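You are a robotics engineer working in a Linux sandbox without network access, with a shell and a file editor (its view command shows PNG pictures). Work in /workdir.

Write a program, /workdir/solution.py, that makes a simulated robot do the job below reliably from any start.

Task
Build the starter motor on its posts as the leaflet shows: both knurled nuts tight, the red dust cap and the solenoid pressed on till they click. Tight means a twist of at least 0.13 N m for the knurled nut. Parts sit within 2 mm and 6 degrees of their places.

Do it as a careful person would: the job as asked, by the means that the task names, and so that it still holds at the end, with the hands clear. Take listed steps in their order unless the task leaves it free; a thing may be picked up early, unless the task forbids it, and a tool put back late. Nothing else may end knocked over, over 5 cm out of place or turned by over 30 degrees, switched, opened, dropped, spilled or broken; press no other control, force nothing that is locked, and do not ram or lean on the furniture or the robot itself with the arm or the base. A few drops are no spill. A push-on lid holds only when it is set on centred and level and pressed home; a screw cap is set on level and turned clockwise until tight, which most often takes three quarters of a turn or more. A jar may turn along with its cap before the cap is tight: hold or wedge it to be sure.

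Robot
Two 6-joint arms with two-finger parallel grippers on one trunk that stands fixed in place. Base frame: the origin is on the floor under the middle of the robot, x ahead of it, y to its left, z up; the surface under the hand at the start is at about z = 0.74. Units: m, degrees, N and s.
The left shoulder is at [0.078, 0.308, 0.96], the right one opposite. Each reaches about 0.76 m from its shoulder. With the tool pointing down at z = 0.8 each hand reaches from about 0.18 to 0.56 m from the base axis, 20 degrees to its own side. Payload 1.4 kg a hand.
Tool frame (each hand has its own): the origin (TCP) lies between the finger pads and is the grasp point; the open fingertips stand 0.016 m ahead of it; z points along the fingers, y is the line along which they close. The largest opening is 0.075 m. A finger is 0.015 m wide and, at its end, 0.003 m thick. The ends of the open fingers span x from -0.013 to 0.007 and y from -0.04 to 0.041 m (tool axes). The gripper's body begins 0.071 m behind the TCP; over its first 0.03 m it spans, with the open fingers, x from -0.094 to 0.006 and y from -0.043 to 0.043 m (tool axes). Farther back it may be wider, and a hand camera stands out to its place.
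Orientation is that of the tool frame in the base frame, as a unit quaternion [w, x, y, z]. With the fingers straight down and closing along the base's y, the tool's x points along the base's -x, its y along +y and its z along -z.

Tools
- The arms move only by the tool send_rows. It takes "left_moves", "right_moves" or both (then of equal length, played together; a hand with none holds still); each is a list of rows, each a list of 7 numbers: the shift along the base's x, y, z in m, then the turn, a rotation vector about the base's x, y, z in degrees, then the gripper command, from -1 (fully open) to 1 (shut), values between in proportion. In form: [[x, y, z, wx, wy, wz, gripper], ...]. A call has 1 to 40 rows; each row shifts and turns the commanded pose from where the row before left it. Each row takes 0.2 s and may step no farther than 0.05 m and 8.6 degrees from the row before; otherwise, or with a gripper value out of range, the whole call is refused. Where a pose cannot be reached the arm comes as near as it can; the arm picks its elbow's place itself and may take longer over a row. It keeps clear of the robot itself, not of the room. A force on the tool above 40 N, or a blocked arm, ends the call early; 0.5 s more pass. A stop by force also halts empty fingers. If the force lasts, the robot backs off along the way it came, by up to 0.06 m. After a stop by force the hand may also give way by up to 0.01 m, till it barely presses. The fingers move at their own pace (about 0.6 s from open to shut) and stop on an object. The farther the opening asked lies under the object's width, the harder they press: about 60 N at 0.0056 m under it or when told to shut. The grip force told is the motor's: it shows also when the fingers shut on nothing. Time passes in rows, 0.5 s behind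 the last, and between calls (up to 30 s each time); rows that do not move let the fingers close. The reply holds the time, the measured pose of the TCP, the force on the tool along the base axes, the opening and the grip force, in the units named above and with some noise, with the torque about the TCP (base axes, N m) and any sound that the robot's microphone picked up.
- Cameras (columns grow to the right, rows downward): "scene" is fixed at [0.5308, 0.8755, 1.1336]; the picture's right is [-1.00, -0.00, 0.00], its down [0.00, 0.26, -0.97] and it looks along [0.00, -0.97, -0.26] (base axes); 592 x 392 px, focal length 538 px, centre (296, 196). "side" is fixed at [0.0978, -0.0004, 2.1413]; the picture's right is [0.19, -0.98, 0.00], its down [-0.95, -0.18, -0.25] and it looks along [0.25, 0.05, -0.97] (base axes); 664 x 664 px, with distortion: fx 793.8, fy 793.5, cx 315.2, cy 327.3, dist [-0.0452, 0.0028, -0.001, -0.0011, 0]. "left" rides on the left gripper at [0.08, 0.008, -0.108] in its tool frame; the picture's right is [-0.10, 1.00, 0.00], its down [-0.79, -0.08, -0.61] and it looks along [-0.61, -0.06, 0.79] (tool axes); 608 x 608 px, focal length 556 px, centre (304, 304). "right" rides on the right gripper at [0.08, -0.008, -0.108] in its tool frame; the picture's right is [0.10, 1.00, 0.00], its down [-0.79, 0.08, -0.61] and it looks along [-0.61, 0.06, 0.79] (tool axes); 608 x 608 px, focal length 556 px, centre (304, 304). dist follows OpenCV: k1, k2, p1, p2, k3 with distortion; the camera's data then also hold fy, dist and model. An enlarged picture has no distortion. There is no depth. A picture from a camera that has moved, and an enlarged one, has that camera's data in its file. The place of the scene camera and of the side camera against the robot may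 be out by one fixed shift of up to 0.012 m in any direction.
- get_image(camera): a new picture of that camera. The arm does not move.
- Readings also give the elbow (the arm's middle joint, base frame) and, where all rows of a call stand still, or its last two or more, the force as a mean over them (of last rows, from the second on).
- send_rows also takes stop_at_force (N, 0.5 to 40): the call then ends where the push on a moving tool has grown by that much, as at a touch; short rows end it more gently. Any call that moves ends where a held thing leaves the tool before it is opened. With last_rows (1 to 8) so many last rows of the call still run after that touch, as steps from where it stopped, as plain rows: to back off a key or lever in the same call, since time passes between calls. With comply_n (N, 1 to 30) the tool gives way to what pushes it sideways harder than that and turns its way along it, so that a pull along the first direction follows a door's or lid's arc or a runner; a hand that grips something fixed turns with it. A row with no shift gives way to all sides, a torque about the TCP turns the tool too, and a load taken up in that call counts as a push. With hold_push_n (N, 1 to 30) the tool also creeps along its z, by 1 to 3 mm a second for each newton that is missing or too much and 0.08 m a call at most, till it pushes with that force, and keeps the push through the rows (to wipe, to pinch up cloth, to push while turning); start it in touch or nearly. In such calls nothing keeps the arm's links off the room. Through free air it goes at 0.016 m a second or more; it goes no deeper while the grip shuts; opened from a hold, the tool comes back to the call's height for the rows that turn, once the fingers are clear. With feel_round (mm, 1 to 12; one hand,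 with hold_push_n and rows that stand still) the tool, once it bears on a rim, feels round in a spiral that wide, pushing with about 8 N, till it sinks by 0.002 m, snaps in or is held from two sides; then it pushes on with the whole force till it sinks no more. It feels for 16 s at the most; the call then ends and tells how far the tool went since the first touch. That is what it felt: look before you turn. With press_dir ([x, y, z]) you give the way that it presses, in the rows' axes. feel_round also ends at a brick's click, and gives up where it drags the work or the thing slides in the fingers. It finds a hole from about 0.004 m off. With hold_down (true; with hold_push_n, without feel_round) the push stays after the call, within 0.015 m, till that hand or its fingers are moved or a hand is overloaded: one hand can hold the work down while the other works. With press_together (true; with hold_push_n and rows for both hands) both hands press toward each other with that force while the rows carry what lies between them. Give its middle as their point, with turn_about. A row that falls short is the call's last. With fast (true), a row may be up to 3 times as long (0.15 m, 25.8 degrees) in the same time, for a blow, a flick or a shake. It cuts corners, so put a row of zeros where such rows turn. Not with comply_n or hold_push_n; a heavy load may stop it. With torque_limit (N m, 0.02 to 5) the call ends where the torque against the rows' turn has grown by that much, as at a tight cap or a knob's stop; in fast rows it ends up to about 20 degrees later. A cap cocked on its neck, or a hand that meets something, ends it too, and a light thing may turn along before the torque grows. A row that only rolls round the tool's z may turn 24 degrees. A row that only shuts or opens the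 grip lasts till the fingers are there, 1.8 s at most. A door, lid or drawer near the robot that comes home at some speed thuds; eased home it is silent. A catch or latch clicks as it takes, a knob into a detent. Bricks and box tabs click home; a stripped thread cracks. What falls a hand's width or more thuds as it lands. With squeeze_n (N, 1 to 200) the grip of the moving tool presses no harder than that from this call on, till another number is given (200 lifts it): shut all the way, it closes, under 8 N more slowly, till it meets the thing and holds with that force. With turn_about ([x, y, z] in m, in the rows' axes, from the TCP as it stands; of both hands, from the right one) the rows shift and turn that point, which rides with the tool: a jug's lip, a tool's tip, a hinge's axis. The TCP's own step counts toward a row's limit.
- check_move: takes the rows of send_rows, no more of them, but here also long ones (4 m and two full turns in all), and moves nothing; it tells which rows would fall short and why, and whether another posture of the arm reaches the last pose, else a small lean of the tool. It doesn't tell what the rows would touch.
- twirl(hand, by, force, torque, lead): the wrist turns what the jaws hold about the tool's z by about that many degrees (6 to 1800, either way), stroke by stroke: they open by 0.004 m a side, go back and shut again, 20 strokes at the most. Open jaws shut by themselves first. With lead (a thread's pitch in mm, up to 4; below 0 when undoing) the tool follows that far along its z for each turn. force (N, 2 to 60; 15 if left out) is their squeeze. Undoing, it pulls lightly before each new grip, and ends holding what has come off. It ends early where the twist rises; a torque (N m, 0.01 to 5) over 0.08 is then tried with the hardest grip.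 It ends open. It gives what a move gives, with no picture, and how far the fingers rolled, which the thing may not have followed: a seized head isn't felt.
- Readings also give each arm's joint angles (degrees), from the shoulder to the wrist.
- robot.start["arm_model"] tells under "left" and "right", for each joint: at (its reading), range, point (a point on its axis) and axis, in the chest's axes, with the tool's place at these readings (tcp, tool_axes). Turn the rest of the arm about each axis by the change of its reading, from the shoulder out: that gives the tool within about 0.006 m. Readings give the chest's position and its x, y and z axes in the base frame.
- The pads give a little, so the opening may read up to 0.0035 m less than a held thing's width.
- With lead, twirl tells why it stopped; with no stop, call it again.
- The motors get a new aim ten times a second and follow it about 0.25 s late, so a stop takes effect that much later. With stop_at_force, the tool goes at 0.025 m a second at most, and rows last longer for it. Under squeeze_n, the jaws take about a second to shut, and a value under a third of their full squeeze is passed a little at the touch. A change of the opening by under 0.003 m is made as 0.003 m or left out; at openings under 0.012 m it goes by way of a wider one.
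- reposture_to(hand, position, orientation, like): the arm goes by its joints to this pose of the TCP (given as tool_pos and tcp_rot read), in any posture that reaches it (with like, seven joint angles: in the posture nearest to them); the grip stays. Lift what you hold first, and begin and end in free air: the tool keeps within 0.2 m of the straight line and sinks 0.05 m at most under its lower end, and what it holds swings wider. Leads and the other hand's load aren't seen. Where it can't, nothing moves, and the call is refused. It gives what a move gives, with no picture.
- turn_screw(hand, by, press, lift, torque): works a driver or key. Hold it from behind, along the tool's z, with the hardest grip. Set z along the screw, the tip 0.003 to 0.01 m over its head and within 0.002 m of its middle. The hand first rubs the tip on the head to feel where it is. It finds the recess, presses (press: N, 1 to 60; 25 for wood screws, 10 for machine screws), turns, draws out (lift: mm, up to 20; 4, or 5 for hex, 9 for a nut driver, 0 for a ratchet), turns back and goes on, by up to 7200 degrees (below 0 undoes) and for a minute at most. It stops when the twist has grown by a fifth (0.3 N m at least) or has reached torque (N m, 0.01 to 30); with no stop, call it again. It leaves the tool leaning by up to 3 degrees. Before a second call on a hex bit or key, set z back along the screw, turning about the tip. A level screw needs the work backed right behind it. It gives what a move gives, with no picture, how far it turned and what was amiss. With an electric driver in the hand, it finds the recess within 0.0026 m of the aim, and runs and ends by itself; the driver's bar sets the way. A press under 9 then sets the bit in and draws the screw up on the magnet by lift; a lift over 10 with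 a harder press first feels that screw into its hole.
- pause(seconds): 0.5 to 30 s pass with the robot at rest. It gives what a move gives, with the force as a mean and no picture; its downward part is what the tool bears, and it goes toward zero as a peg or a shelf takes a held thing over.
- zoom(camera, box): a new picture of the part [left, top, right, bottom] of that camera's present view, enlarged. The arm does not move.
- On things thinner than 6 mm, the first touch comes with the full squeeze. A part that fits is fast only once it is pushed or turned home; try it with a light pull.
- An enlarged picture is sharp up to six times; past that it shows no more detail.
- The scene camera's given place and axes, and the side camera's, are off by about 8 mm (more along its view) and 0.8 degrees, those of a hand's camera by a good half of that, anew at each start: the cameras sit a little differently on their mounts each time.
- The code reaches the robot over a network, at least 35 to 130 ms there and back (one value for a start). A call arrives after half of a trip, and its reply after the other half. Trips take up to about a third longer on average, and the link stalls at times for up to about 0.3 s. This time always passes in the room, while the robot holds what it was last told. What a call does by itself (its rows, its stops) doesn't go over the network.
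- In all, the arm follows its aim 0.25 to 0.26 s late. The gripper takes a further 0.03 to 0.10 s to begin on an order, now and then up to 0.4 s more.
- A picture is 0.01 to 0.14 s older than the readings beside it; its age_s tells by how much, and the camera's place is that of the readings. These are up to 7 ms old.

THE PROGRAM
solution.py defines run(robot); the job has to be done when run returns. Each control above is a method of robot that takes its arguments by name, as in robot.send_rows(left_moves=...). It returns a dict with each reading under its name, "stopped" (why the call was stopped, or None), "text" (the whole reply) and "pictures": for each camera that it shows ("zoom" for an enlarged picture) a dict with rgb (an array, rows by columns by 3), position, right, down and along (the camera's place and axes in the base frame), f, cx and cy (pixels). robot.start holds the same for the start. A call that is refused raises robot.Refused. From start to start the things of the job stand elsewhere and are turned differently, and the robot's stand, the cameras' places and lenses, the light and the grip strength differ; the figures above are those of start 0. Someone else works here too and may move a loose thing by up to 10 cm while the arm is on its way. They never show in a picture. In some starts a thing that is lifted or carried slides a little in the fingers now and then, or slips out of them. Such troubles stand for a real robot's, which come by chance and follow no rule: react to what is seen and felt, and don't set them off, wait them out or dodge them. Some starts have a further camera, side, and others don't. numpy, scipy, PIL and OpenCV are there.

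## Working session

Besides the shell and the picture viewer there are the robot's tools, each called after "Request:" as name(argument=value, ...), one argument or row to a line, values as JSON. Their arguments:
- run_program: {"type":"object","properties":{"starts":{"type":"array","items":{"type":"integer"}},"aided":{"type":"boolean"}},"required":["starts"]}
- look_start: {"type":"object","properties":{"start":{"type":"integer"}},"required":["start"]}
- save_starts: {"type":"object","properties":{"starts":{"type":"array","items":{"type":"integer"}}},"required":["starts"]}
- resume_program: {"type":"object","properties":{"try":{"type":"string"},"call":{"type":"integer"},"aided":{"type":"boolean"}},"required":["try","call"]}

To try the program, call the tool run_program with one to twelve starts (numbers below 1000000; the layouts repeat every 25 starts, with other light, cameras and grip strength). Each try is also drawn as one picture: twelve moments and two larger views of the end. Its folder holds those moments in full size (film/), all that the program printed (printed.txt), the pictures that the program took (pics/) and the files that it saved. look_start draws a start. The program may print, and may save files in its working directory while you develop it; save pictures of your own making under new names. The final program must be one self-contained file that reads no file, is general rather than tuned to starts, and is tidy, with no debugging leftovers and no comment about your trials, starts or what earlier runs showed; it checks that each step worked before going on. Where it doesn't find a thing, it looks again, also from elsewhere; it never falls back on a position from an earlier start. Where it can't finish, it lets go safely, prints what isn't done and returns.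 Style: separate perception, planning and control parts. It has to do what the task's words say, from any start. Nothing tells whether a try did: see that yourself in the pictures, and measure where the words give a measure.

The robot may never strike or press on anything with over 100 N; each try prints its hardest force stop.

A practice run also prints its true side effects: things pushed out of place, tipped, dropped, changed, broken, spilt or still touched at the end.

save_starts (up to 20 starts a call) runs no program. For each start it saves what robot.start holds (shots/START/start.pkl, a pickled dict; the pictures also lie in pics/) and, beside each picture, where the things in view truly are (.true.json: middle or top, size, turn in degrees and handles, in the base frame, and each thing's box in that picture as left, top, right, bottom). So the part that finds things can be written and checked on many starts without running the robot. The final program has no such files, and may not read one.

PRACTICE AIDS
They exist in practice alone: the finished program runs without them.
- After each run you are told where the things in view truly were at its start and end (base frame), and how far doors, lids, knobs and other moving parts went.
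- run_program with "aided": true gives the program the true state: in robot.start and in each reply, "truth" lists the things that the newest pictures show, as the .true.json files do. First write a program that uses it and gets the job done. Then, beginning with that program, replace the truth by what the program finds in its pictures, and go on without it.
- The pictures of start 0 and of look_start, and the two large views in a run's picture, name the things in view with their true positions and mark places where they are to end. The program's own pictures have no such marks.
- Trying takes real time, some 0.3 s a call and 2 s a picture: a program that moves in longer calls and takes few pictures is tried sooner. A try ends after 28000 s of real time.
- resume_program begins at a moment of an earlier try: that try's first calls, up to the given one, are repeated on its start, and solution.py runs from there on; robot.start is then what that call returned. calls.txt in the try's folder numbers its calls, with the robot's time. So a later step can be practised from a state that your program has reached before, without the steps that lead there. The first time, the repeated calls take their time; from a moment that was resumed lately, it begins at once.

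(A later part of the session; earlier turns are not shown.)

Request:
run_program(
  starts=[75,77,80,82,83,85,88,89,90,91,96,98],
)

```text
start 75: the program ran to its end; ended at 1956 s after 1275 calls; force stops 0; side effects: none; picture: runs/050_start75/film.png
truly, at the start (base frame, m): pinion drive middle [0.488, -0.347, 0.758], turned 39.0 degrees; shift fork middle [0.684, -0.181, 0.748], turned 85.0 degrees; ring gear middle [0.322, 0.226, 0.75], turned -139.0 degrees; planet carrier middle [0.695, -0.278, 0.773], turned -55.0 degrees; planet gear middle [0.367, 0.124, 0.756], turned -55.0 degrees; planet gear middle [0.687, -0.083, 0.744], turned 174.0 degrees; planet gear middle [0.686, 0.054, 0.744], turned -174.0 degrees; gear cover plate middle [0.405, 0.197, 0.758], turned 88.0 degrees; starter armature middle [0.544, 0.31, 0.791], turned -53.0 degrees; field frame middle [0.718, 0.205, 0.77], turned -86.0 degrees; brush plate middle [0.488, 0.134, 0.759], turned -32.0 degrees; end bracket middle [0.497, 0.218, 0.764], turned -90.0 degrees; solenoid plunger middle [0.327, -0.183, 0.762], turned 39.0 degrees; return spring middle [0.601, 0.049, 0.763], turned -164.0 degrees; knurled nut middle [0.335, -0.283, 0.746], turned 30.0 degrees; knurled nut middle [0.495, -0.201, 0.758], turned -52.0 degrees
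truly, at the end (base frame, m): pinion drive middle [0.477, 0.005, 0.785], turned -117.0 degrees; shift fork middle [0.477, -0.022, 0.807], turned -90.0 degrees; ring gear middle [0.477, 0.005, 0.817], turned -149.0 degrees; planet carrier middle [0.477, 0.005, 0.79], turned 33.0 degrees; planet gear middle [0.49, 0.005, 0.819], turned -7.0 degrees; planet gear middle [0.471, -0.007, 0.819], turned 19.0 degrees; planet gear middle [0.469, 0.017, 0.819], turned -130.0 degrees; gear cover plate middle [0.477, 0.006, 0.83], turned 117.0 degrees; starter armature middle [0.477, 0.005, 0.866], turned -62.0 degrees; field frame middle [0.477, 0.005, 0.856], turned -89.0 degrees; brush plate middle [0.477, 0.005, 0.899], turned -90.0 degrees; end bracket middle [0.477, 0.005, 0.91], turned -91.0 degrees; solenoid plunger middle [0.476, -0.052, 0.829], turned -53.0 degrees; return spring middle [0.476, -0.053, 0.852], turned -133.0 degrees; knurled nut middle [0.439, 0.005, 0.917], turned 20.0 degrees; knurled nut middle [0.515, 0.005, 0.918], turned -53.0 degrees
Trying again, since the pinion drive has left the hand.
Trying again, since the dust cap is not where it was.
Trying again, since the solenoid lies otherwise than was planned for.
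Trying again, since the solenoid is not where it was.
The starter motor is built.

start 77: the program ran to its end; ended at 1588 s after 1086 calls; force stops 0; side effects: none; picture: runs/050_start77/film.png
truly, at the start (base frame, m): pinion drive middle [0.481, -0.278, 0.758], turned -30.0 degrees; shift fork middle [0.348, 0.314, 0.76], turned -129.0 degrees; ring gear middle [0.278, 0.207, 0.756], turned -160.0 degrees; planet carrier middle [0.613, -0.156, 0.773], turned 174.0 degrees; planet gear middle [0.282, 0.13, 0.744], turned -53.0 degrees; planet gear middle [0.628, -0.076, 0.744], turned -176.0 degrees; planet gear middle [0.569, -0.09, 0.756], turned -19.0 degrees; gear cover plate middle [0.313, -0.003, 0.758], turned -150.0 degrees; starter armature middle [0.592, 0.188, 0.803], turned 51.0 degrees; field frame middle [0.623, 0.299, 0.786], turned 43.0 degrees; brush plate middle [0.454, 0.175, 0.759], turned -90.0 degrees; end bracket middle [0.46, 0.295, 0.764], turned -23.0 degrees; solenoid plunger middle [0.641, 0.103, 0.762], turned -21.0 degrees; return spring middle [0.342, 0.06, 0.763], turned -156.0 degrees; knurled nut middle [0.52, 0.209, 0.758], turned 137.0 degrees; knurled nut middle [0.33, -0.203, 0.758], turned -75.0 degrees
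truly, at the end (base frame, m): pinion drive middle [0.427, 0.056, 0.785], turned 13.0 degrees; shift fork middle [0.427, 0.028, 0.807], turned -90.0 degrees; ring gear middle [0.427, 0.055, 0.817], turned -68.0 degrees; planet carrier middle [0.427, 0.056, 0.79], turned 149.0 degrees; planet gear middle [0.42, 0.068, 0.819], turned 169.0 degrees; planet gear middle [0.42, 0.044, 0.819], turned 7.0 degrees; planet gear middle [0.44, 0.055, 0.819], turned -3.0 degrees; gear cover plate middle [0.427, 0.056, 0.83], turned -112.0 degrees; starter armature middle [0.427, 0.056, 0.866], turned 53.0 degrees; field frame middle [0.427, 0.056, 0.856], turned -88.0 degrees; brush plate middle [0.427, 0.055, 0.899], turned -90.0 degrees; end bracket middle [0.427, 0.055, 0.91], turned -91.0 degrees; solenoid plunger middle [0.427, -0.002, 0.829], turned 23.0 degrees; return spring middle [0.427, -0.003, 0.852], turned -154.0 degrees; knurled nut middle [0.389, 0.056, 0.917], turned 33.0 degrees; knurled nut middle [0.465, 0.055, 0.918], turned -63.0 degrees
Trying again, since the pinion drive has shifted in the hand.
Trying again, since a move was cut short.
The starter motor is built.

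start 80: the program ran to its end; ended at 1892 s after 1180 calls; force stops 0; side effects: none; picture: runs/050_start80/film.png
truly, at the start (base frame, m): pinion drive middle [0.615, -0.127, 0.761], turned 156.0 degrees; shift fork middle [0.564, 0.025, 0.76], turned -90.0 degrees; ring gear middle [0.323, 0.15, 0.762], turned 129.0 degrees; planet carrier middle [0.572, -0.333, 0.773], turned -18.0 degrees; planet gear middle [0.259, -0.098, 0.744], turned -115.0 degrees; planet gear middle [0.562, 0.151, 0.756], turned 166.0 degrees; planet gear middle [0.56, 0.081, 0.756], turned -108.0 degrees; gear cover plate middle [0.318, -0.02, 0.758], turned 177.0 degrees; starter armature middle [0.632, 0.126, 0.791], turned -103.0 degrees; field frame middle [0.56, 0.215, 0.792], turned -177.0 degrees; brush plate middle [0.491, 0.116, 0.759], turned 158.0 degrees; end bracket middle [0.46, 0.313, 0.752], turned -103.0 degrees; solenoid plunger middle [0.362, -0.332, 0.762], turned -76.0 degrees; return spring middle [0.614, -0.013, 0.746], turned -91.0 degrees; knurled nut middle [0.5, -0.279, 0.758], turned -118.0 degrees; knurled nut middle [0.417, -0.241, 0.758], turned -38.0 degrees
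truly, at the end (base frame, m): pinion drive middle [0.427, 0.005, 0.785], turned -135.0 degrees; shift fork middle [0.427, -0.022, 0.807], turned -90.0 degrees; ring gear middle [0.427, 0.005, 0.817], turned 158.0 degrees; planet carrier middle [0.427, 0.005, 0.79], turned 31.0 degrees; planet gear middle [0.441, 0.006, 0.819], turned 72.0 degrees; planet gear middle [0.421, -0.007, 0.819], turned 86.0 degrees; planet gear middle [0.42, 0.017, 0.819], turned 4.0 degrees; gear cover plate middle [0.427, 0.005, 0.83], turned 131.0 degrees; starter armature middle [0.427, 0.005, 0.866], turned -107.0 degrees; field frame middle [0.427, 0.005, 0.856], turned -88.0 degrees; brush plate middle [0.427, 0.005, 0.899], turned 90.0 degrees; end bracket middle [0.427, 0.004, 0.91], turned -90.0 degrees; solenoid plunger middle [0.427, -0.053, 0.829], turned -134.0 degrees; return spring middle [0.427, -0.052, 0.852], turned 75.0 degrees; knurled nut middle [0.465, 0.005, 0.918], turned -101.0 degrees; knurled nut middle [0.389, 0.005, 0.917], turned -76.0 degrees
Trying again, since the shift fork has shifted in the hand.
Trying again, since the field frame lies otherwise than was planned for.
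Trying again, since the planet gear lies too deep in the hand.
Trying again, since the brush plate is not where it was.
Trying again, since the return spring can't be gripped where it seems to lie.
Trying again, since the return spring is not where it was.
The starter motor is built.

start 82: the program ran to its end; ended at 1334 s after 901 calls; force stops 0; side effects: none; picture: runs/050_start82/film.png
truly, at the start (base frame, m): pinion drive middle [0.485, -0.337, 0.761], turned 173.0 degrees; shift fork middle [0.515, -0.136, 0.76], turned 175.0 degrees; ring gear middle [0.257, 0.284, 0.757], turned -145.0 degrees; planet carrier middle [0.274, -0.043, 0.785], turned -16.0 degrees; planet gear middle [0.276, -0.26, 0.756], turned -61.0 degrees; planet gear middle [0.233, 0.106, 0.744], turned 134.0 degrees; planet gear middle [0.464, 0.065, 0.756], turned 66.0 degrees; gear cover plate middle [0.282, 0.165, 0.758], turned 4.0 degrees; starter armature middle [0.569, 0.115, 0.791], turned -138.0 degrees; field frame middle [0.545, 0.224, 0.792], turned -18.0 degrees; brush plate middle [0.372, 0.165, 0.759], turned -15.0 degrees; end bracket middle [0.398, 0.274, 0.761], turned 68.0 degrees; solenoid plunger middle [0.579, -0.096, 0.762], turned -124.0 degrees; return spring middle [0.472, -0.053, 0.763], turned -96.0 degrees; knurled nut middle [0.224, -0.087, 0.746], turned 180.0 degrees; knurled nut middle [0.219, -0.166, 0.746], turned 61.0 degrees
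truly, at the end (base frame, m): pinion drive middle [0.377, 0.005, 0.785], turned -102.0 degrees; shift fork middle [0.378, -0.023, 0.807], turned -91.0 degrees; ring gear middle [0.377, 0.005, 0.817], turned 145.0 degrees; planet carrier middle [0.377, 0.005, 0.79], turned 30.0 degrees; planet gear middle [0.391, 0.006, 0.819], turned -147.0 degrees; planet gear middle [0.371, 0.017, 0.819], turned 64.0 degrees; gear cover plate middle [0.377, 0.005, 0.83], turned 40.0 degrees; starter armature middle [0.377, 0.005, 0.866], turned -140.0 degrees; field frame middle [0.377, 0.005, 0.856], turned -92.0 degrees; brush plate middle [0.378, 0.005, 0.899], turned 0.0 degrees; end bracket middle [0.377, 0.005, 0.91], turned -90.0 degrees; solenoid plunger middle [0.377, -0.053, 0.829], turned -75.0 degrees; knurled nut middle [0.339, 0.005, 0.917], turned -68.0 degrees; knurled nut middle [0.415, 0.005, 0.918], turned -59.0 degrees; dust cap middle [0.377, 0.005, 0.919], turned -164.0 degrees; starter solenoid coil middle [0.377, -0.053, 0.853], turned -90.0 degrees
Trying again, since the brush plate is not where it was.
The starter motor is built.

start 83: the program ran to its end; ended at 1456 s after 962 calls; force stops 0; side effects: none; picture: runs/050_start83/film.png
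truly, at the start (base frame, m): pinion drive middle [0.537, 0.0, 0.773], turned -62.0 degrees; shift fork middle [0.58, 0.062, 0.76], turned 14.0 degrees; ring gear middle [0.273, 0.147, 0.75], turned 156.0 degrees; planet carrier middle [0.623, -0.067, 0.773], turned 60.0 degrees; planet gear middle [0.553, -0.135, 0.756], turned -137.0 degrees; planet gear middle [0.508, 0.163, 0.756], turned 175.0 degrees; planet gear middle [0.48, -0.151, 0.756], turned -130.0 degrees; gear cover plate middle [0.634, 0.264, 0.746], turned 66.0 degrees; starter armature middle [0.565, 0.151, 0.803], turned 159.0 degrees; field frame middle [0.494, 0.345, 0.786], turned 179.0 degrees; brush plate middle [0.42, 0.177, 0.759], turned -172.0 degrees; end bracket middle [0.401, 0.321, 0.762], turned -100.0 degrees; solenoid plunger middle [0.263, -0.078, 0.762], turned -137.0 degrees; return spring middle [0.391, -0.1, 0.763], turned -136.0 degrees; knurled nut middle [0.593, -0.324, 0.746], turned 111.0 degrees; knurled nut middle [0.641, -0.192, 0.746], turned -7.0 degrees
truly, at the end (base frame, m): pinion drive middle [0.427, 0.055, 0.785], turned 13.0 degrees; shift fork middle [0.427, 0.027, 0.807], turned -91.0 degrees; ring gear middle [0.427, 0.055, 0.817], turned -112.0 degrees; planet carrier middle [0.427, 0.055, 0.79], turned 151.0 degrees; planet gear middle [0.421, 0.043, 0.819], turned 23.0 degrees; planet gear middle [0.44, 0.055, 0.819], turned -6.0 degrees; planet gear middle [0.42, 0.067, 0.819], turned -144.0 degrees; gear cover plate middle [0.427, 0.055, 0.83], turned -30.0 degrees; starter armature middle [0.427, 0.055, 0.866], turned 154.0 degrees; field frame middle [0.427, 0.055, 0.856], turned -88.0 degrees; brush plate middle [0.427, 0.055, 0.899],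 turned 90.0 degrees; end bracket middle [0.427, 0.054, 0.91], turned 89.0 degrees; solenoid plunger middle [0.426, -0.003, 0.829], turned -167.0 degrees; return spring middle [0.427, -0.003, 0.852], turned -119.0 degrees; knurled nut middle [0.465, 0.055, 0.918], turned 126.0 degrees; knurled nut middle [0.389, 0.055, 0.917], turned -36.0 degrees
Trying again, since there is no clear way.
The starter motor is built.

start 85: the program ran to its end; ended at 1556 s after 1015 calls; force stops 0; side effects: none; picture: runs/050_start85/film.png
truly, at the start (base frame, m): pinion drive middle [0.589, -0.282, 0.761], turned 68.0 degrees; shift fork middle [0.676, -0.177, 0.755], turned 161.0 degrees; ring gear middle [0.442, 0.309, 0.762], turned 52.0 degrees; planet carrier middle [0.464, -0.152, 0.785], turned 60.0 degrees; planet gear middle [0.336, -0.3, 0.744], turned 101.0 degrees; planet gear middle [0.678, -0.046, 0.744], turned -118.0 degrees; planet gear middle [0.453, -0.222, 0.756], turned -149.0 degrees; gear cover plate middle [0.365, 0.41, 0.746], turned 165.0 degrees; starter armature middle [0.359, 0.135, 0.803], turned -174.0 degrees; field frame middle [0.706, 0.127, 0.77], turned -93.0 degrees; brush plate middle [0.495, 0.216, 0.759], turned -177.0 degrees; end bracket middle [0.566, 0.356, 0.752], turned -89.0 degrees; solenoid plunger middle [0.41, 0.205, 0.774], turned 81.0 degrees; return spring middle [0.589, 0.08, 0.763], turned -4.0 degrees; knurled nut middle [0.327, -0.19, 0.746], turned -131.0 degrees; knurled nut middle [0.326, 0.04, 0.746], turned -48.0 degrees
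truly, at the end (base frame, m): pinion drive middle [0.477, 0.055, 0.785], turned 134.0 degrees; shift fork middle [0.476, 0.027, 0.807], turned -90.0 degrees; ring gear middle [0.477, 0.055, 0.817], turned 62.0 degrees; planet carrier middle [0.477, 0.055, 0.79], turned 148.0 degrees; planet gear middle [0.49, 0.055, 0.819], turned 38.0 degrees; planet gear middle [0.47, 0.043, 0.819], turned 20.0 degrees; planet gear middle [0.471, 0.067, 0.819], turned 86.0 degrees; gear cover plate middle [0.477, 0.055, 0.83], turned 164.0 degrees; starter armature middle [0.477, 0.055, 0.866], turned -154.0 degrees; field frame middle [0.477, 0.054, 0.856], turned -91.0 degrees; brush plate middle [0.477, 0.054, 0.899], turned -180.0 degrees; end bracket middle [0.477, 0.055, 0.91], turned -90.0 degrees; solenoid plunger middle [0.477, -0.003, 0.829], turned 67.0 degrees; return spring middle [0.476, -0.003, 0.852], turned 55.0 degrees; knurled nut middle [0.515, 0.055, 0.918], turned -123.0 degrees; knurled nut middle [0.439, 0.055, 0.917], turned -105.0 degrees
Trying again, since the planet gear has shifted in the hand.
Trying again, since a move was cut short.
The starter motor is built.

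start 88: the program ran to its end; ended at 1459 s after 896 calls; force stops 0; side effects: none; picture: runs/050_start88/film.png
truly, at the start (base frame, m): pinion drive middle [0.637, -0.039, 0.761], turned 151.0 degrees; shift fork middle [0.287, 0.053, 0.753], turned 122.0 degrees; ring gear middle [0.3, 0.383, 0.757], turned -5.0 degrees; planet carrier middle [0.65, -0.164, 0.773], turned -32.0 degrees; planet gear middle [0.371, 0.24, 0.756], turned -90.0 degrees; planet gear middle [0.521, 0.135, 0.756], turned -11.0 degrees; planet gear middle [0.314, 0.139, 0.756], turned -163.0 degrees; gear cover plate middle [0.346, -0.049, 0.758], turned 100.0 degrees; starter armature middle [0.597, 0.128, 0.803], turned 114.0 degrees; field frame middle [0.629, 0.328, 0.786], turned -70.0 degrees; brush plate middle [0.454, 0.225, 0.759], turned -90.0 degrees; end bracket middle [0.472, 0.329, 0.764], turned -157.0 degrees; solenoid plunger middle [0.363, -0.24, 0.762], turned 167.0 degrees; return spring middle [0.53, 0.019, 0.763], turned 0.0 degrees; knurled nut middle [0.276, 0.275, 0.746], turned 91.0 degrees; knurled nut middle [0.406, -0.184, 0.758], turned 82.0 degrees
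truly, at the end (base frame, m): pinion drive middle [0.427, 0.105, 0.785], turned -149.0 degrees; shift fork middle [0.427, 0.078, 0.807], turned -90.0 degrees; ring gear middle [0.427, 0.105, 0.817], turned 158.0 degrees; planet carrier middle [0.427, 0.105, 0.79], turned 29.0 degrees; planet gear middle [0.441, 0.105, 0.819], turned 175.0 degrees; planet gear middle [0.42, 0.093, 0.819], turned -165.0 degrees; planet gear middle [0.421, 0.117, 0.819], turned -113.0 degrees; gear cover plate middle [0.428, 0.104, 0.83], turned 150.0 degrees; starter armature middle [0.428, 0.104, 0.866], turned 115.0 degrees; field frame middle [0.427, 0.105, 0.856], turned -92.0 degrees; brush plate middle [0.428, 0.104, 0.899], turned -90.0 degrees; end bracket middle [0.427, 0.104, 0.91], turned 90.0 degrees; solenoid plunger middle [0.427, 0.047, 0.829], turned -136.0 degrees; return spring middle [0.426, 0.047, 0.852], turned 19.0 degrees; knurled nut middle [0.389, 0.105, 0.917], turned 19.0 degrees; knurled nut middle [0.465, 0.105, 0.918], turned 84.0 degrees
Trying again, since the solenoid lies otherwise than was planned for.
The starter motor is built.

start 89: the program ran to its end; ended at 1383 s after 608 calls; force stops 0; side effects: none; picture: runs/050_start89/film.png
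truly, at the start (base frame, m): pinion drive middle [0.587, -0.008, 0.773], turned -81.0 degrees; shift fork middle [0.537, 0.079, 0.76], turned 85.0 degrees; ring gear middle [0.631, 0.275, 0.75], turned -85.0 degrees; planet carrier middle [0.622, -0.149, 0.773], turned -59.0 degrees; planet gear middle [0.638, -0.072, 0.744], turned 168.0 degrees; planet gear middle [0.276, 0.005, 0.744], turned -175.0 degrees; planet gear middle [0.412, -0.115, 0.756], turned 114.0 degrees; gear cover plate middle [0.303, 0.225, 0.758], turned 111.0 degrees; starter armature middle [0.478, 0.412, 0.791], turned -55.0 degrees; field frame middle [0.593, 0.195, 0.792], turned 98.0 degrees; brush plate middle [0.401, 0.239, 0.759], turned -68.0 degrees; end bracket middle [0.339, 0.371, 0.763], turned 45.0 degrees; solenoid plunger middle [0.52, -0.083, 0.774], turned -64.0 degrees; return spring middle [0.335, 0.119, 0.763], turned 123.0 degrees; knurled nut middle [0.275, -0.082, 0.746], turned 27.0 degrees; knurled nut middle [0.319, 0.044, 0.758], turned -117.0 degrees
truly, at the end (base frame, m): pinion drive middle [0.427, 0.105, 0.785], turned 18.0 degrees; shift fork middle [0.427, 0.078, 0.807], turned -90.0 degrees; ring gear middle [0.426, 0.105, 0.817], turned 132.0 degrees; planet carrier middle [0.427, 0.105, 0.79], turned 28.0 degrees; planet gear middle [0.638, -0.072, 0.744], turned 168.0 degrees; planet gear middle [0.421, 0.117, 0.819], turned -87.0 degrees; planet gear middle [0.44, 0.105, 0.819], turned -161.0 degrees; gear cover plate middle [0.303, 0.225, 0.758], turned 111.0 degrees; starter armature middle [0.478, 0.412, 0.791], turned -55.0 degrees; field frame middle [0.593, 0.195, 0.792], turned 98.0 degrees; brush plate middle [0.401, 0.239, 0.759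], turned -68.0 degrees; end bracket middle [0.339, 0.371, 0.762], turned 45.0 degrees; solenoid plunger middle [0.52, -0.083, 0.774], turned -64.0 degrees; return spring middle [0.335, 0.119, 0.763], turned 123.0 degrees; knurled nut middle [0.275, -0.082, 0.746], turned 27.0 degrees; knurled nut middle [0.319, 0.044, 0.758], turned -117.0 degrees
Trying again, since the pinion drive is not where it was.
Trying again, since the grip has missed the pinion drive.
Trying again, since the planet carrier can't be found.
Trying again, since the planet carrier can't be found.
Trying again, since the planet gear can't be gripped where it seems to lie.
Trying again, since the planet gear can't be gripped where it seems to lie.
Trying again, since the planet gear can't be gripped where it seems to lie.
Trying again, since the planet gear can't be gripped where it seems to lie.
Trying again, since the planet gear can't be gripped where it seems to lie.
Trying again, since the planet gear can't be gripped where it seems to lie.
Trying again, since the planet gear can't be gripped where it seems to lie.
Trying again, since the planet gear is not where it was.
Stopped, since the planet gear could not be put in its place. Not done: fit the planet gear, fit the gear cover plate, fit the armature, fit the field frame, fit the brush plate, fit the end bracket, fit the dust cap, fit the knurled nut, fit the knurled nut, fit the solenoid plunger, fit the return spring, fit the solenoid, tighten the nuts.

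start 90: the program ran to its end; ended at 1918 s after 1185 calls; force stops 0; side effects: none; picture: runs/050_start90/film.png
truly, at the start (base frame, m): pinion drive middle [0.47, -0.082, 0.773], turned -152.0 degrees; shift fork middle [0.686, 0.321, 0.748], turned 111.0 degrees; ring gear middle [0.381, 0.282, 0.762], turned 43.0 degrees; planet carrier middle [0.688, -0.191, 0.773], turned -166.0 degrees; planet gear middle [0.348, 0.017, 0.747], turned -90.0 degrees; planet gear middle [0.345, -0.214, 0.744], turned 135.0 degrees; planet gear middle [0.333, -0.118, 0.744], turned -66.0 degrees; gear cover plate middle [0.327, 0.201, 0.751], turned -3.0 degrees; starter armature middle [0.552, 0.41, 0.791], turned 49.0 degrees; field frame middle [0.705, 0.13, 0.77], turned 87.0 degrees; brush plate middle [0.478, 0.214, 0.759], turned 176.0 degrees; end bracket middle [0.497, 0.318, 0.764], turned -90.0 degrees; solenoid plunger middle [0.323, -0.04, 0.762], turned -135.0 degrees; return spring middle [0.318, 0.082, 0.751], turned -21.0 degrees; knurled nut middle [0.402, -0.09, 0.758], turned 71.0 degrees; knurled nut middle [0.368, 0.092, 0.758], turned 3.0 degrees
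truly, at the end (base frame, m): pinion drive middle [0.477, 0.105, 0.785], turned -88.0 degrees; shift fork middle [0.477, 0.078, 0.807], turned -91.0 degrees; ring gear middle [0.477, 0.105, 0.817], turned 67.0 degrees; planet carrier middle [0.477, 0.105, 0.79], turned -88.0 degrees; planet gear middle [0.47, 0.093, 0.819], turned 98.0 degrees; planet gear middle [0.47, 0.117, 0.819], turned 128.0 degrees; planet gear middle [0.49, 0.106, 0.819], turned -156.0 degrees; gear cover plate middle [0.477, 0.105, 0.83], turned 66.0 degrees; starter armature middle [0.477, 0.104, 0.866], turned 34.0 degrees; field frame middle [0.477, 0.105, 0.856], turned -89.0 degrees; brush plate middle [0.477, 0.104, 0.899], turned 90.0 degrees; end bracket middle [0.477, 0.104, 0.91], turned -90.0 degrees; solenoid plunger middle [0.477, 0.047, 0.829], turned -171.0 degrees; return spring middle [0.477, 0.047, 0.852], turned -32.0 degrees; knurled nut middle [0.515, 0.105, 0.918], turned 81.0 degrees; knurled nut middle [0.439, 0.105, 0.917], turned -55.0 degrees
Trying again, since the planet gear lies too deep in the hand.
Trying again, since the planet gear can't be gripped where it seems to lie.
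Trying again, since the planet gear can't be gripped where it seems to lie.
Trying again, since the solenoid lies otherwise than was planned for.
Trying again, since the solenoid lies otherwise than was planned for.
The starter motor is built.

start 91: the program ran to its end; ended at 1400 s after 935 calls; force stops 0; side effects: none; picture: runs/050_start91/film.png
truly, at the start (base frame, m): pinion drive middle [0.478, 0.121, 0.773], turned 86.0 degrees; shift fork middle [0.569, 0.149, 0.756], turned 0.0 degrees; ring gear middle [0.269, 0.402, 0.75], turned 92.0 degrees; planet carrier middle [0.234, -0.123, 0.773], turned 5.0 degrees; planet gear middle [0.328, -0.005, 0.756], turned -1.0 degrees; planet gear middle [0.398, -0.131, 0.756], turned -36.0 degrees; planet gear middle [0.601, -0.02, 0.744], turned -165.0 degrees; gear cover plate middle [0.256, 0.13, 0.758], turned 10.0 degrees; starter armature middle [0.263, 0.045, 0.803], turned -144.0 degrees; field frame middle [0.521, 0.329, 0.792], turned 56.0 degrees; brush plate middle [0.404, 0.225, 0.759], turned -90.0 degrees; end bracket middle [0.392, 0.357, 0.764], turned -136.0 degrees; solenoid plunger middle [0.231, -0.209, 0.762], turned -103.0 degrees; return spring middle [0.528, -0.22, 0.751], turned -96.0 degrees; knurled nut middle [0.297, -0.229, 0.746], turned 43.0 degrees; knurled nut middle [0.371, -0.09, 0.758], turned -65.0 degrees
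truly, at the end (base frame, m): pinion drive middle [0.377, 0.105, 0.785], turned 90.0 degrees; shift fork middle [0.377, 0.078, 0.807], turned -89.0 degrees; ring gear middle [0.377, 0.105, 0.817], turned 141.0 degrees; planet carrier middle [0.377, 0.105, 0.79], turned 31.0 degrees; planet gear middle [0.391, 0.105, 0.819], turned 12.0 degrees; planet gear middle [0.371, 0.117, 0.819], turned -22.0 degrees; planet gear middle [0.37, 0.093, 0.819], turned 126.0 degrees; gear cover plate middle [0.378, 0.105, 0.83], turned -117.0 degrees; starter armature middle [0.378, 0.105, 0.866], turned -112.0 degrees; field frame middle [0.378, 0.105, 0.856], turned -88.0 degrees; brush plate middle [0.377, 0.105, 0.899], turned -90.0 degrees; end bracket middle [0.377, 0.105, 0.91], turned -90.0 degrees; solenoid plunger middle [0.377, 0.048, 0.829], turned 179.0 degrees; return spring middle [0.377, 0.048, 0.852], turned -86.0 degrees; knurled nut middle [0.339, 0.105, 0.917], turned 21.0 degrees; knurled nut middle [0.415, 0.105, 0.918], turned -67.0 degrees
Trying again, since the shift fork has shifted in the hand.
Trying again, since the field frame lies otherwise than was planned for.
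The starter motor is built.

start 96: the program ran to its end; ended at 1340 s after 882 calls; force stops 0; side effects: none; picture: runs/050_start96/film.png
truly, at the start (base frame, m): pinion drive middle [0.567, -0.323, 0.761], turned 126.0 degrees; shift fork middle [0.579, 0.076, 0.752], turned -27.0 degrees; ring gear middle [0.262, -0.112, 0.762], turned 170.0 degrees; planet carrier middle [0.585, -0.134, 0.773], turned -92.0 degrees; planet gear middle [0.223, 0.013, 0.744], turned -61.0 degrees; planet gear middle [0.278, -0.016, 0.756], turned -40.0 degrees; planet gear middle [0.397, -0.307, 0.756], turned -40.0 degrees; gear cover plate middle [0.55, -0.031, 0.758], turned -111.0 degrees; starter armature middle [0.474, 0.085, 0.803], turned -180.0 degrees; field frame middle [0.398, 0.245, 0.78], turned 134.0 degrees; brush plate middle [0.346, 0.076, 0.759], turned 53.0 degrees; end bracket middle [0.27, 0.264, 0.752], turned 105.0 degrees; solenoid plunger middle [0.217, -0.048, 0.762], turned 14.0 degrees; return spring middle [0.269, -0.246, 0.763], turned -41.0 degrees; knurled nut middle [0.232, 0.052, 0.746], turned 71.0 degrees; knurled nut middle [0.347, -0.369, 0.746], turned -178.0 degrees
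truly, at the end (base frame, m): pinion drive middle [0.377, -0.045, 0.785], turned -179.0 degrees; shift fork middle [0.376, -0.073, 0.807], turned -90.0 degrees; ring gear middle [0.377, -0.045, 0.817], turned -165.0 degrees; planet carrier middle [0.376, -0.045, 0.79], turned -92.0 degrees; planet gear middle [0.369, -0.057, 0.819], turned -144.0 degrees; planet gear middle [0.37, -0.034, 0.819], turned -18.0 degrees; planet gear middle [0.39, -0.046, 0.819], turned 21.0 degrees; gear cover plate middle [0.377, -0.045, 0.83], turned -177.0 degrees; starter armature middle [0.377, -0.045, 0.866], turned -164.0 degrees; field frame middle [0.376, -0.046, 0.856], turned -95.0 degrees; brush plate middle [0.377, -0.046, 0.899], turned 90.0 degrees; end bracket middle [0.377, -0.046, 0.91], turned 90.0 degrees; return spring middle [0.377, -0.103, 0.852], turned -101.0 degrees; knurled nut middle [0.339, -0.045, 0.917], turned 165.0 degrees; knurled nut middle [0.415, -0.045, 0.918], turned -141.0 degrees; dust cap middle [0.377, -0.046, 0.919], turned 142.0 degrees
The starter motor is built.

start 98: the program ran to its end; ended at 1358 s after 873 calls; force stops 0; side effects: none; picture: runs/050_start98/film.png
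truly, at the start (base frame, m): pinion drive middle [0.209, -0.015, 0.773], turned -96.0 degrees; shift fork middle [0.471, -0.092, 0.76], turned -67.0 degrees; ring gear middle [0.205, 0.281, 0.762], turned 114.0 degrees; planet carrier middle [0.513, -0.233, 0.773], turned -159.0 degrees; planet gear middle [0.276, -0.293, 0.744], turned 125.0 degrees; planet gear middle [0.421, 0.156, 0.756], turned -126.0 degrees; planet gear middle [0.461, 0.02, 0.756], turned 164.0 degrees; gear cover plate middle [0.534, 0.158, 0.746], turned -15.0 degrees; starter armature middle [0.342, 0.346, 0.791], turned -58.0 degrees; field frame middle [0.53, 0.353, 0.77], turned -41.0 degrees; brush plate middle [0.354, 0.175, 0.759], turned -90.0 degrees; end bracket middle [0.362, 0.265, 0.764], turned -88.0 degrees; solenoid plunger middle [0.222, 0.159, 0.774], turned 73.0 degrees; return spring middle [0.181, -0.062, 0.751], turned 150.0 degrees; knurled nut middle [0.481, -0.173, 0.758], turned 62.0 degrees; knurled nut middle [0.274, -0.128, 0.758], turned 24.0 degrees
truly, at the end (base frame, m): pinion drive middle [0.327, 0.055, 0.785], turned -176.0 degrees; shift fork middle [0.326, 0.027, 0.807], turned -91.0 degrees; ring gear middle [0.327, 0.056, 0.817], turned 14.0 degrees; planet carrier middle [0.327, 0.055, 0.79], turned -88.0 degrees; planet gear middle [0.32, 0.044, 0.819], turned 52.0 degrees; planet gear middle [0.32, 0.067, 0.819], turned 9.0 degrees; gear cover plate middle [0.326, 0.055, 0.83], turned 18.0 degrees; starter armature middle [0.327, 0.055, 0.866], turned -124.0 degrees; field frame middle [0.327, 0.056, 0.856], turned -92.0 degrees; brush plate middle [0.327, 0.055, 0.899], turned -90.0 degrees; end bracket middle [0.327, 0.055, 0.91], turned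 -90.0 degrees; solenoid plunger middle [0.327, -0.002, 0.829], turned 41.0 degrees; return spring middle [0.327, -0.002, 0.852], turned 18.0 degrees; knurled nut middle [0.365, 0.055, 0.918], turned 65.0 degrees; knurled nut middle [0.289, 0.055, 0.917], turned -9.0 degrees; dust cap middle [0.327, 0.055, 0.919], turned -51.0 degrees
Trying again, since the pinion drive is not where it was.
The starter motor is built.
```

View /workdir/runs/050_start89/film.png

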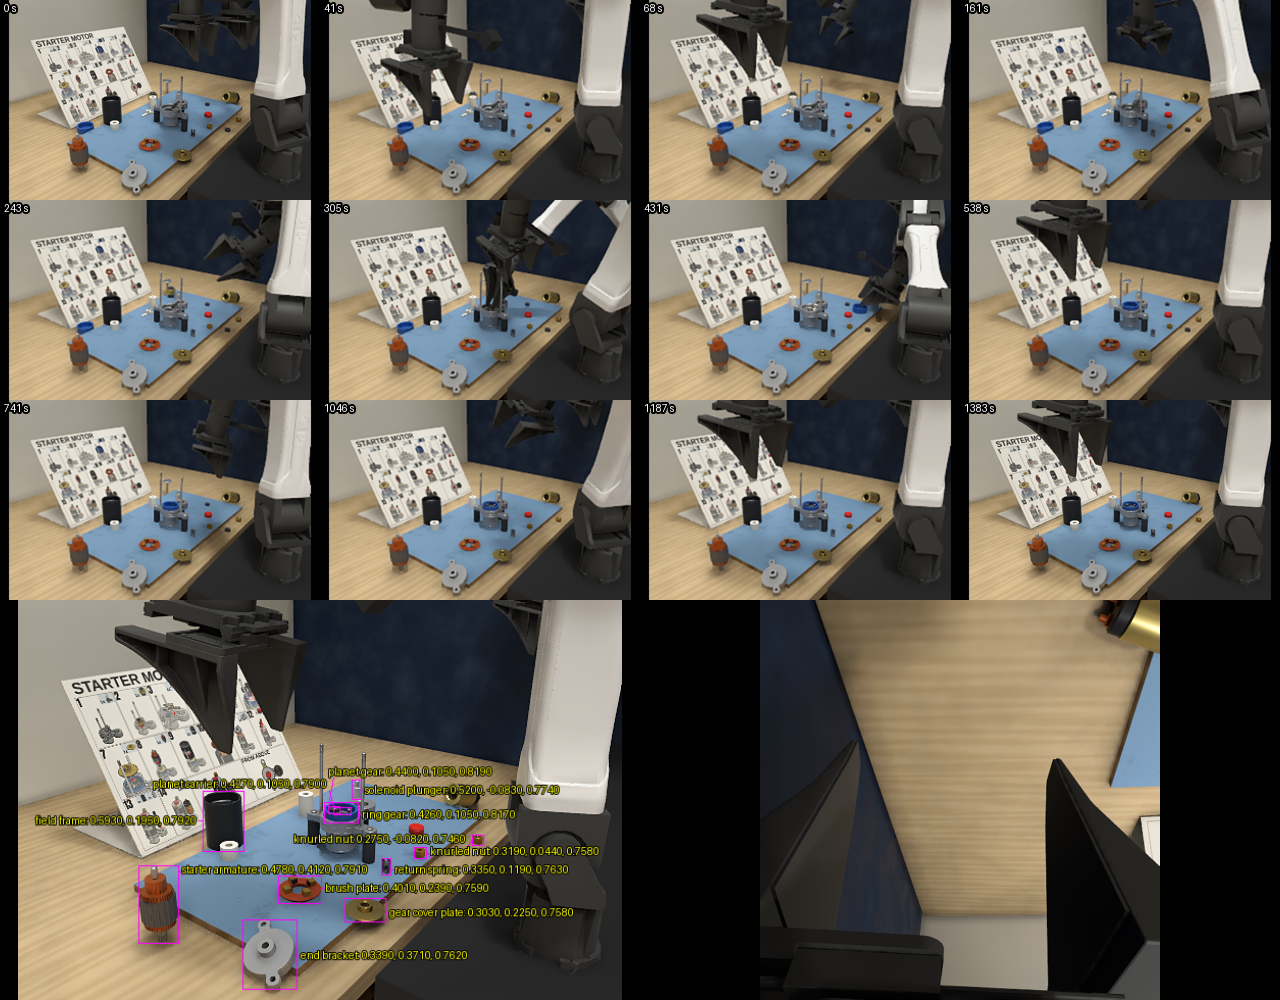

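```bash
cd /workdir; ls runs/050_start89 runs/050_start89/film; ls runs/050_start89/pics | wc -l; cat src/n_handling.py
```

```text
runs/050_start89:
calls.txt
film
film.png
pics
printed.txt
solution.py

runs/050_start89/film:
00_0s.png
01_41s.png
02_68s.png
03_161s.png
04_243s.png
05_305s.png
06_431s.png
07_538s.png
08_741s.png
09_1046s.png
10_1187s.png
11_1383s.png
430
from mm_scout import *


class Skill:
    """Something that one hand does in the course of a transfer."""

    def __init__(self, job, hand):
        self.rig, self.sight, self.mover, self.world = job.rig, job.sight, job.mover, job.world
        self.hand, self.arm = hand, job.rig.arms[hand]

    @property
    def tool(self):
        return self.rig.tool(self.hand)

    def let_go(self, opening):
        """Opens the fingers. Where something keeps them from it, they hold on to what they have."""
        load = self.arm.load
        self.rig.let_go(self.hand, opening)
        if load and self.arm.width < load.width + MM:
            self.rig.shut(self.hand, load.kind.squeeze)
            self.arm.hold(load)
            raise BadGrip(f"the fingers have no room to open from the {load.kind.name}")

    def withdraw(self, way):
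        self.arm.exit = [self.tool[:3, 3] + way]
        self.rig.go_straight(self.hand, raised(self.tool, way), 0.012)
        self.arm.exit = []


class Picking(Skill):
    """Takes up a loose part."""

    def __init__(self, job, transfer):
        super().__init__(job, transfer.hand)
        self.site, self.take, self.thing = transfer.source, transfer.take, transfer.source.thing
        self.grip, self.planned = self.site.grips.tools[self.take.index], self.site.tools(self.take.index)

    @property
    def goal(self):
        return self.thing.T @ self.grip

    def locate(self):
        """Measures the part from where the hand's camera is. Tells whether it was seen."""
        thing, kind = self.thing, self.thing.kind
        view = self.sight.picture(self.hand, thing.middle, kind.shape.radius + 15 * MM)
        occluders = self.world.bodies(without=thing)
        fit = self.sight.measure_thing(thing, view, 10)
        turned = refined(kind, fit.T, [view], occluders, stiffness((2, 2, 0.7), (2, 2, 10)))
        if gap(turned.T, fit.T)[1] > 10 and support(kind, turned, [view], occluders) > 1.08 * support(kind, fit, [view], occluders):
            fit = turned
        note("locate", [view], [(kind.shape, fit.seen_at)], fit=fit, moved=motion_between(thing.T, fit.T, thing.middle), paint=round(painted(kind, fit, [view], occluders), 2))
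        seen = fit.score > 0.62 or (fit.score > 0.35 and credit_for(kind, fit, [view], occluders) > 0.27)
        if seen:
            thing.T, self.arm.fix = spun_toward(kind, fit.T, thing.T), fit.T @ inv(fit.seen_at[0])
            if kind.stands and angle_between(thing.T[:3, 2], EZ) < 3 and not self.world.on_motor(thing.middle):
                thing.T = upright(thing.T, EZ * self.site.grips.contact[self.take.index])
        return seen

    def gone(self):
        self.world.doubt(self.thing)
        return Lost(self.thing.kind, self.thing.middle, "is not where it was")

    def inspect(self):
        thing, skin = self.thing, self.thing.kind.shape.skin

        def preference(lines):
            length = np.linalg.norm(lines, axis=1)
            return 4 * length + np.abs(lines[:, 2] / length + 0.75)

        if not self.mover.look_from(self.hand, apply(thing.T, skin[::len(skin) // 20 + 1]), (0.18, 0.23, 0.3), preference,
                                    self.world.bodies(without=thing)):
            raise Stuck(f"the {thing.kind.name} can't be seen")
        if not self.locate():
            raise self.gone()

    def approach(self):
        """Brings the open hand to the start of its way in, measuring the part from as near as it can."""
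        hand, take = self.hand, self.take
        nearer = [raised(self.goal, unit(take.way) * d) for d in np.arange(min(np.linalg.norm(take.way), 0.05), 0.012, -0.005)]
        shares = [self.sight.would_show(hand, tool, take.opening, self.thing) for tool in nearer]
        self.mover.make_room(hand, [self.goal, raised(self.goal, take.way)])
        doubted = self.world.is_doubted(self.thing)
        if max(shares) < 0.5 or doubted:
            self.inspect()
        self.mover.go_to(hand, raised(self.goal, take.way), take.opening)
        self.arm.exit = [self.tool[:3, 3]]
        if max(shares) >= 0.5:
            lookout = next(tool for tool, share in zip(nearer, shares) if share > max(shares) - 0.1)
            if gap(lookout, self.tool)[0] > 8 * MM:
                self.rig.go_straight(hand, lookout, 0.02, rest=1, free=True)
            if not self.locate() and not doubted:
                raise self.gone()
        distance, angle = gap(self.goal, self.planned)
        if distance > 9 * MM or angle > 12:
            raise Stuck(f"the {self.thing.kind.name} lies otherwise than was planned for")

    def feel_ground(self):
        """Sets the open fingertips lightly on the ground round the part, to learn how high the hand truly is."""
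        rig, hand, arm = self.rig, self.hand, self.arm
        spot = self.thing.middle - EZ * self.thing.kind.height / 2

        def over_ground(tool):
            return apply(tool, gripper_points(np.array([arm.width]))[0])[:, 2].min() - spot[2]

        sink = jacobian(hand, rig.joints(hand), spot)[2, 1]
        rig.go_straight(hand, raised(self.goal, -EZ * (over_ground(self.goal) + 3 * MM)), 0.006, rest=1)
        for _ in range(4):
            before = over_ground(self.tool)
            rig.step_joints(hand, SHOULDER_JOINT * 3 * MM / -sink, rest=1)
            error = over_ground(self.tool)
            note("touch", before=before / MM, error=error / MM, strain=arm.strain)
            if before - error < 0.7 * MM and arm.strain[1] > 0.25:
                break
        line = spot - apply(self.tool, self.rig.calibration.mount(hand)[:3, 3])
        arm.fix = shifted(arm.fix, line / -line[2] * np.clip(error + 0.2 * MM, -3.5 * MM, 3.5 * MM))
        rig.go_straight(hand, self.goal, 0.006, rest=2, free=True)

    def lift(self):
        """Takes the gripped part into free air. If that takes more force than its weight, the hand leaves it."""
        rig, hand, arm, take, gripped = self.rig, self.hand, self.arm, self.take, self.tool
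        lifted = raised(gripped, EZ * self.site.headroom)
        arm.exit = [lifted[:3, 3], lifted[:3, 3] + take.carry]
        for goal, stride in ((lifted, 0.008), (raised(lifted, take.carry), 0.015)):
            rig.go_straight(hand, goal, stride)
            note("lifted", lag=np.linalg.norm(jacobian(hand, arm.q, arm_chain(hand, arm.q)[0][:3, 3])[:3] @ arm.strain) / MM, strain=arm.strain)
            if arm.is_held_back(25 * MM):
                rig.go_straight(hand, gripped, 0.008, rest=1)
                self.let_go(take.opening)
                self.withdraw(take.way)
                raise Lost(self.thing.kind, self.thing.middle, "does not come free")
        arm.exit = []

    def run(self):
        rig, hand, arm, thing, take = self.rig, self.hand, self.arm, self.thing, self.take
        grip = self.site.grips.listed[self.site.grips.group[take.index]]
        self.approach()
        rig.go_straight(hand, raised(self.goal, unit(take.way) * 4 * MM), 0.015, rest=2, free=True)
        if grip.shallow:
            self.feel_ground()
        tolerances = (1.0, 1.0, 0.4, 3, 3, 4) if grip.shallow else (1.3, 1.3, 1.0, 2, 2, 3)
        rig.settle(hand, self.goal, EZ * 13 * MM, tolerances, 7)
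        note("at grip", miss=motion_between(self.tool, self.goal, self.goal[:3, 3]))
        rig.shut(hand, thing.kind.squeeze)
        note("shut", width=arm.width, miss=motion_between(self.tool, self.goal, self.goal[:3, 3]))
        width = np.clip(arm.width + 1.2 * MM, grip.width - grip.slack, grip.width)
        if abs(arm.width - width + 1.2 * MM) > 3.5 * MM or arm.width < 0.4 * width:
            self.let_go(take.opening)
            self.withdraw(take.way)
            raise Stuck(f"the grip has missed the {thing.kind.name}")
        held = inv(self.tool) @ thing.T
        arm.hold(Load(thing.kind, shifted(held, EY * (inv(self.grip) - held)[1, 3]), grip._replace(width=width, slack=0.0)))
        self.world.loose.remove(thing)
        self.lift()


class Placing(Skill):
    """Puts down what a hand holds."""

    def __init__(self, job, transfer):
        super().__init__(job, transfer.hand)
        self.site, self.give, self.load = transfer.target, transfer.give, self.arm.load
        self.planned = self.site.tools(self.give.index)
        if self.load.kind.flips and (self.planned @ self.load.T)[:3, 2] @ self.site.T[:3, 2] < 0:
            self.load.T = self.load.T @ end_for_end(self.load.kind)

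    def tool_for(self, T):
        """The tool pose that has the part at a pose, turned about its axis as near as it can be to the plan."""
        return spun_toward(self.load.kind, T, self.planned @ self.load.T) @ inv(self.load.T)


class SettingDown(Placing):
    """Sets a part down on the board, to be gripped anew."""

    def run(self):
        rig, hand, arm, give = self.rig, self.hand, self.arm, self.give
        goal = self.tool_for(self.site.T)
        above = raised(goal, EZ * self.site.headroom)
        self.mover.make_room(hand, [goal, raised(above, give.carry)])
        self.mover.go_to(hand, raised(above, give.carry))
        arm.exit = [above[:3, 3], self.tool[:3, 3]]
        rig.go_straight(hand, above, 0.012, rest=2, free=True)
        rig.settle(hand, above, self.load.middle, (4, 4, 3, 1.5, 1.5, 5), 2)
        rig.go_straight(hand, raised(goal, -EZ * 2 * MM), 0.004, rest=1)
        sink = jacobian(hand, rig.joints(hand), apply(goal, self.load.middle))[2, 1]
        for _ in range(5):
            before = self.tool[2, 3]
            rig.step_joints(hand, SHOULDER_JOINT * 3 * MM / -sink, rest=1)
            note("set", over=(self.tool[2, 3] - goal[2, 3]) / MM, strain=arm.strain)
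            if before - self.tool[2, 3] < MM and arm.strain[1] > 0.25:
                break
        rest = come_to_rest(self.world, self.load.kind, self.tool @ self.load.T)
        self.let_go(give.opening)
        self.world.loose.append(Thing(self.load.kind, rest))
        self.withdraw(give.way)
```

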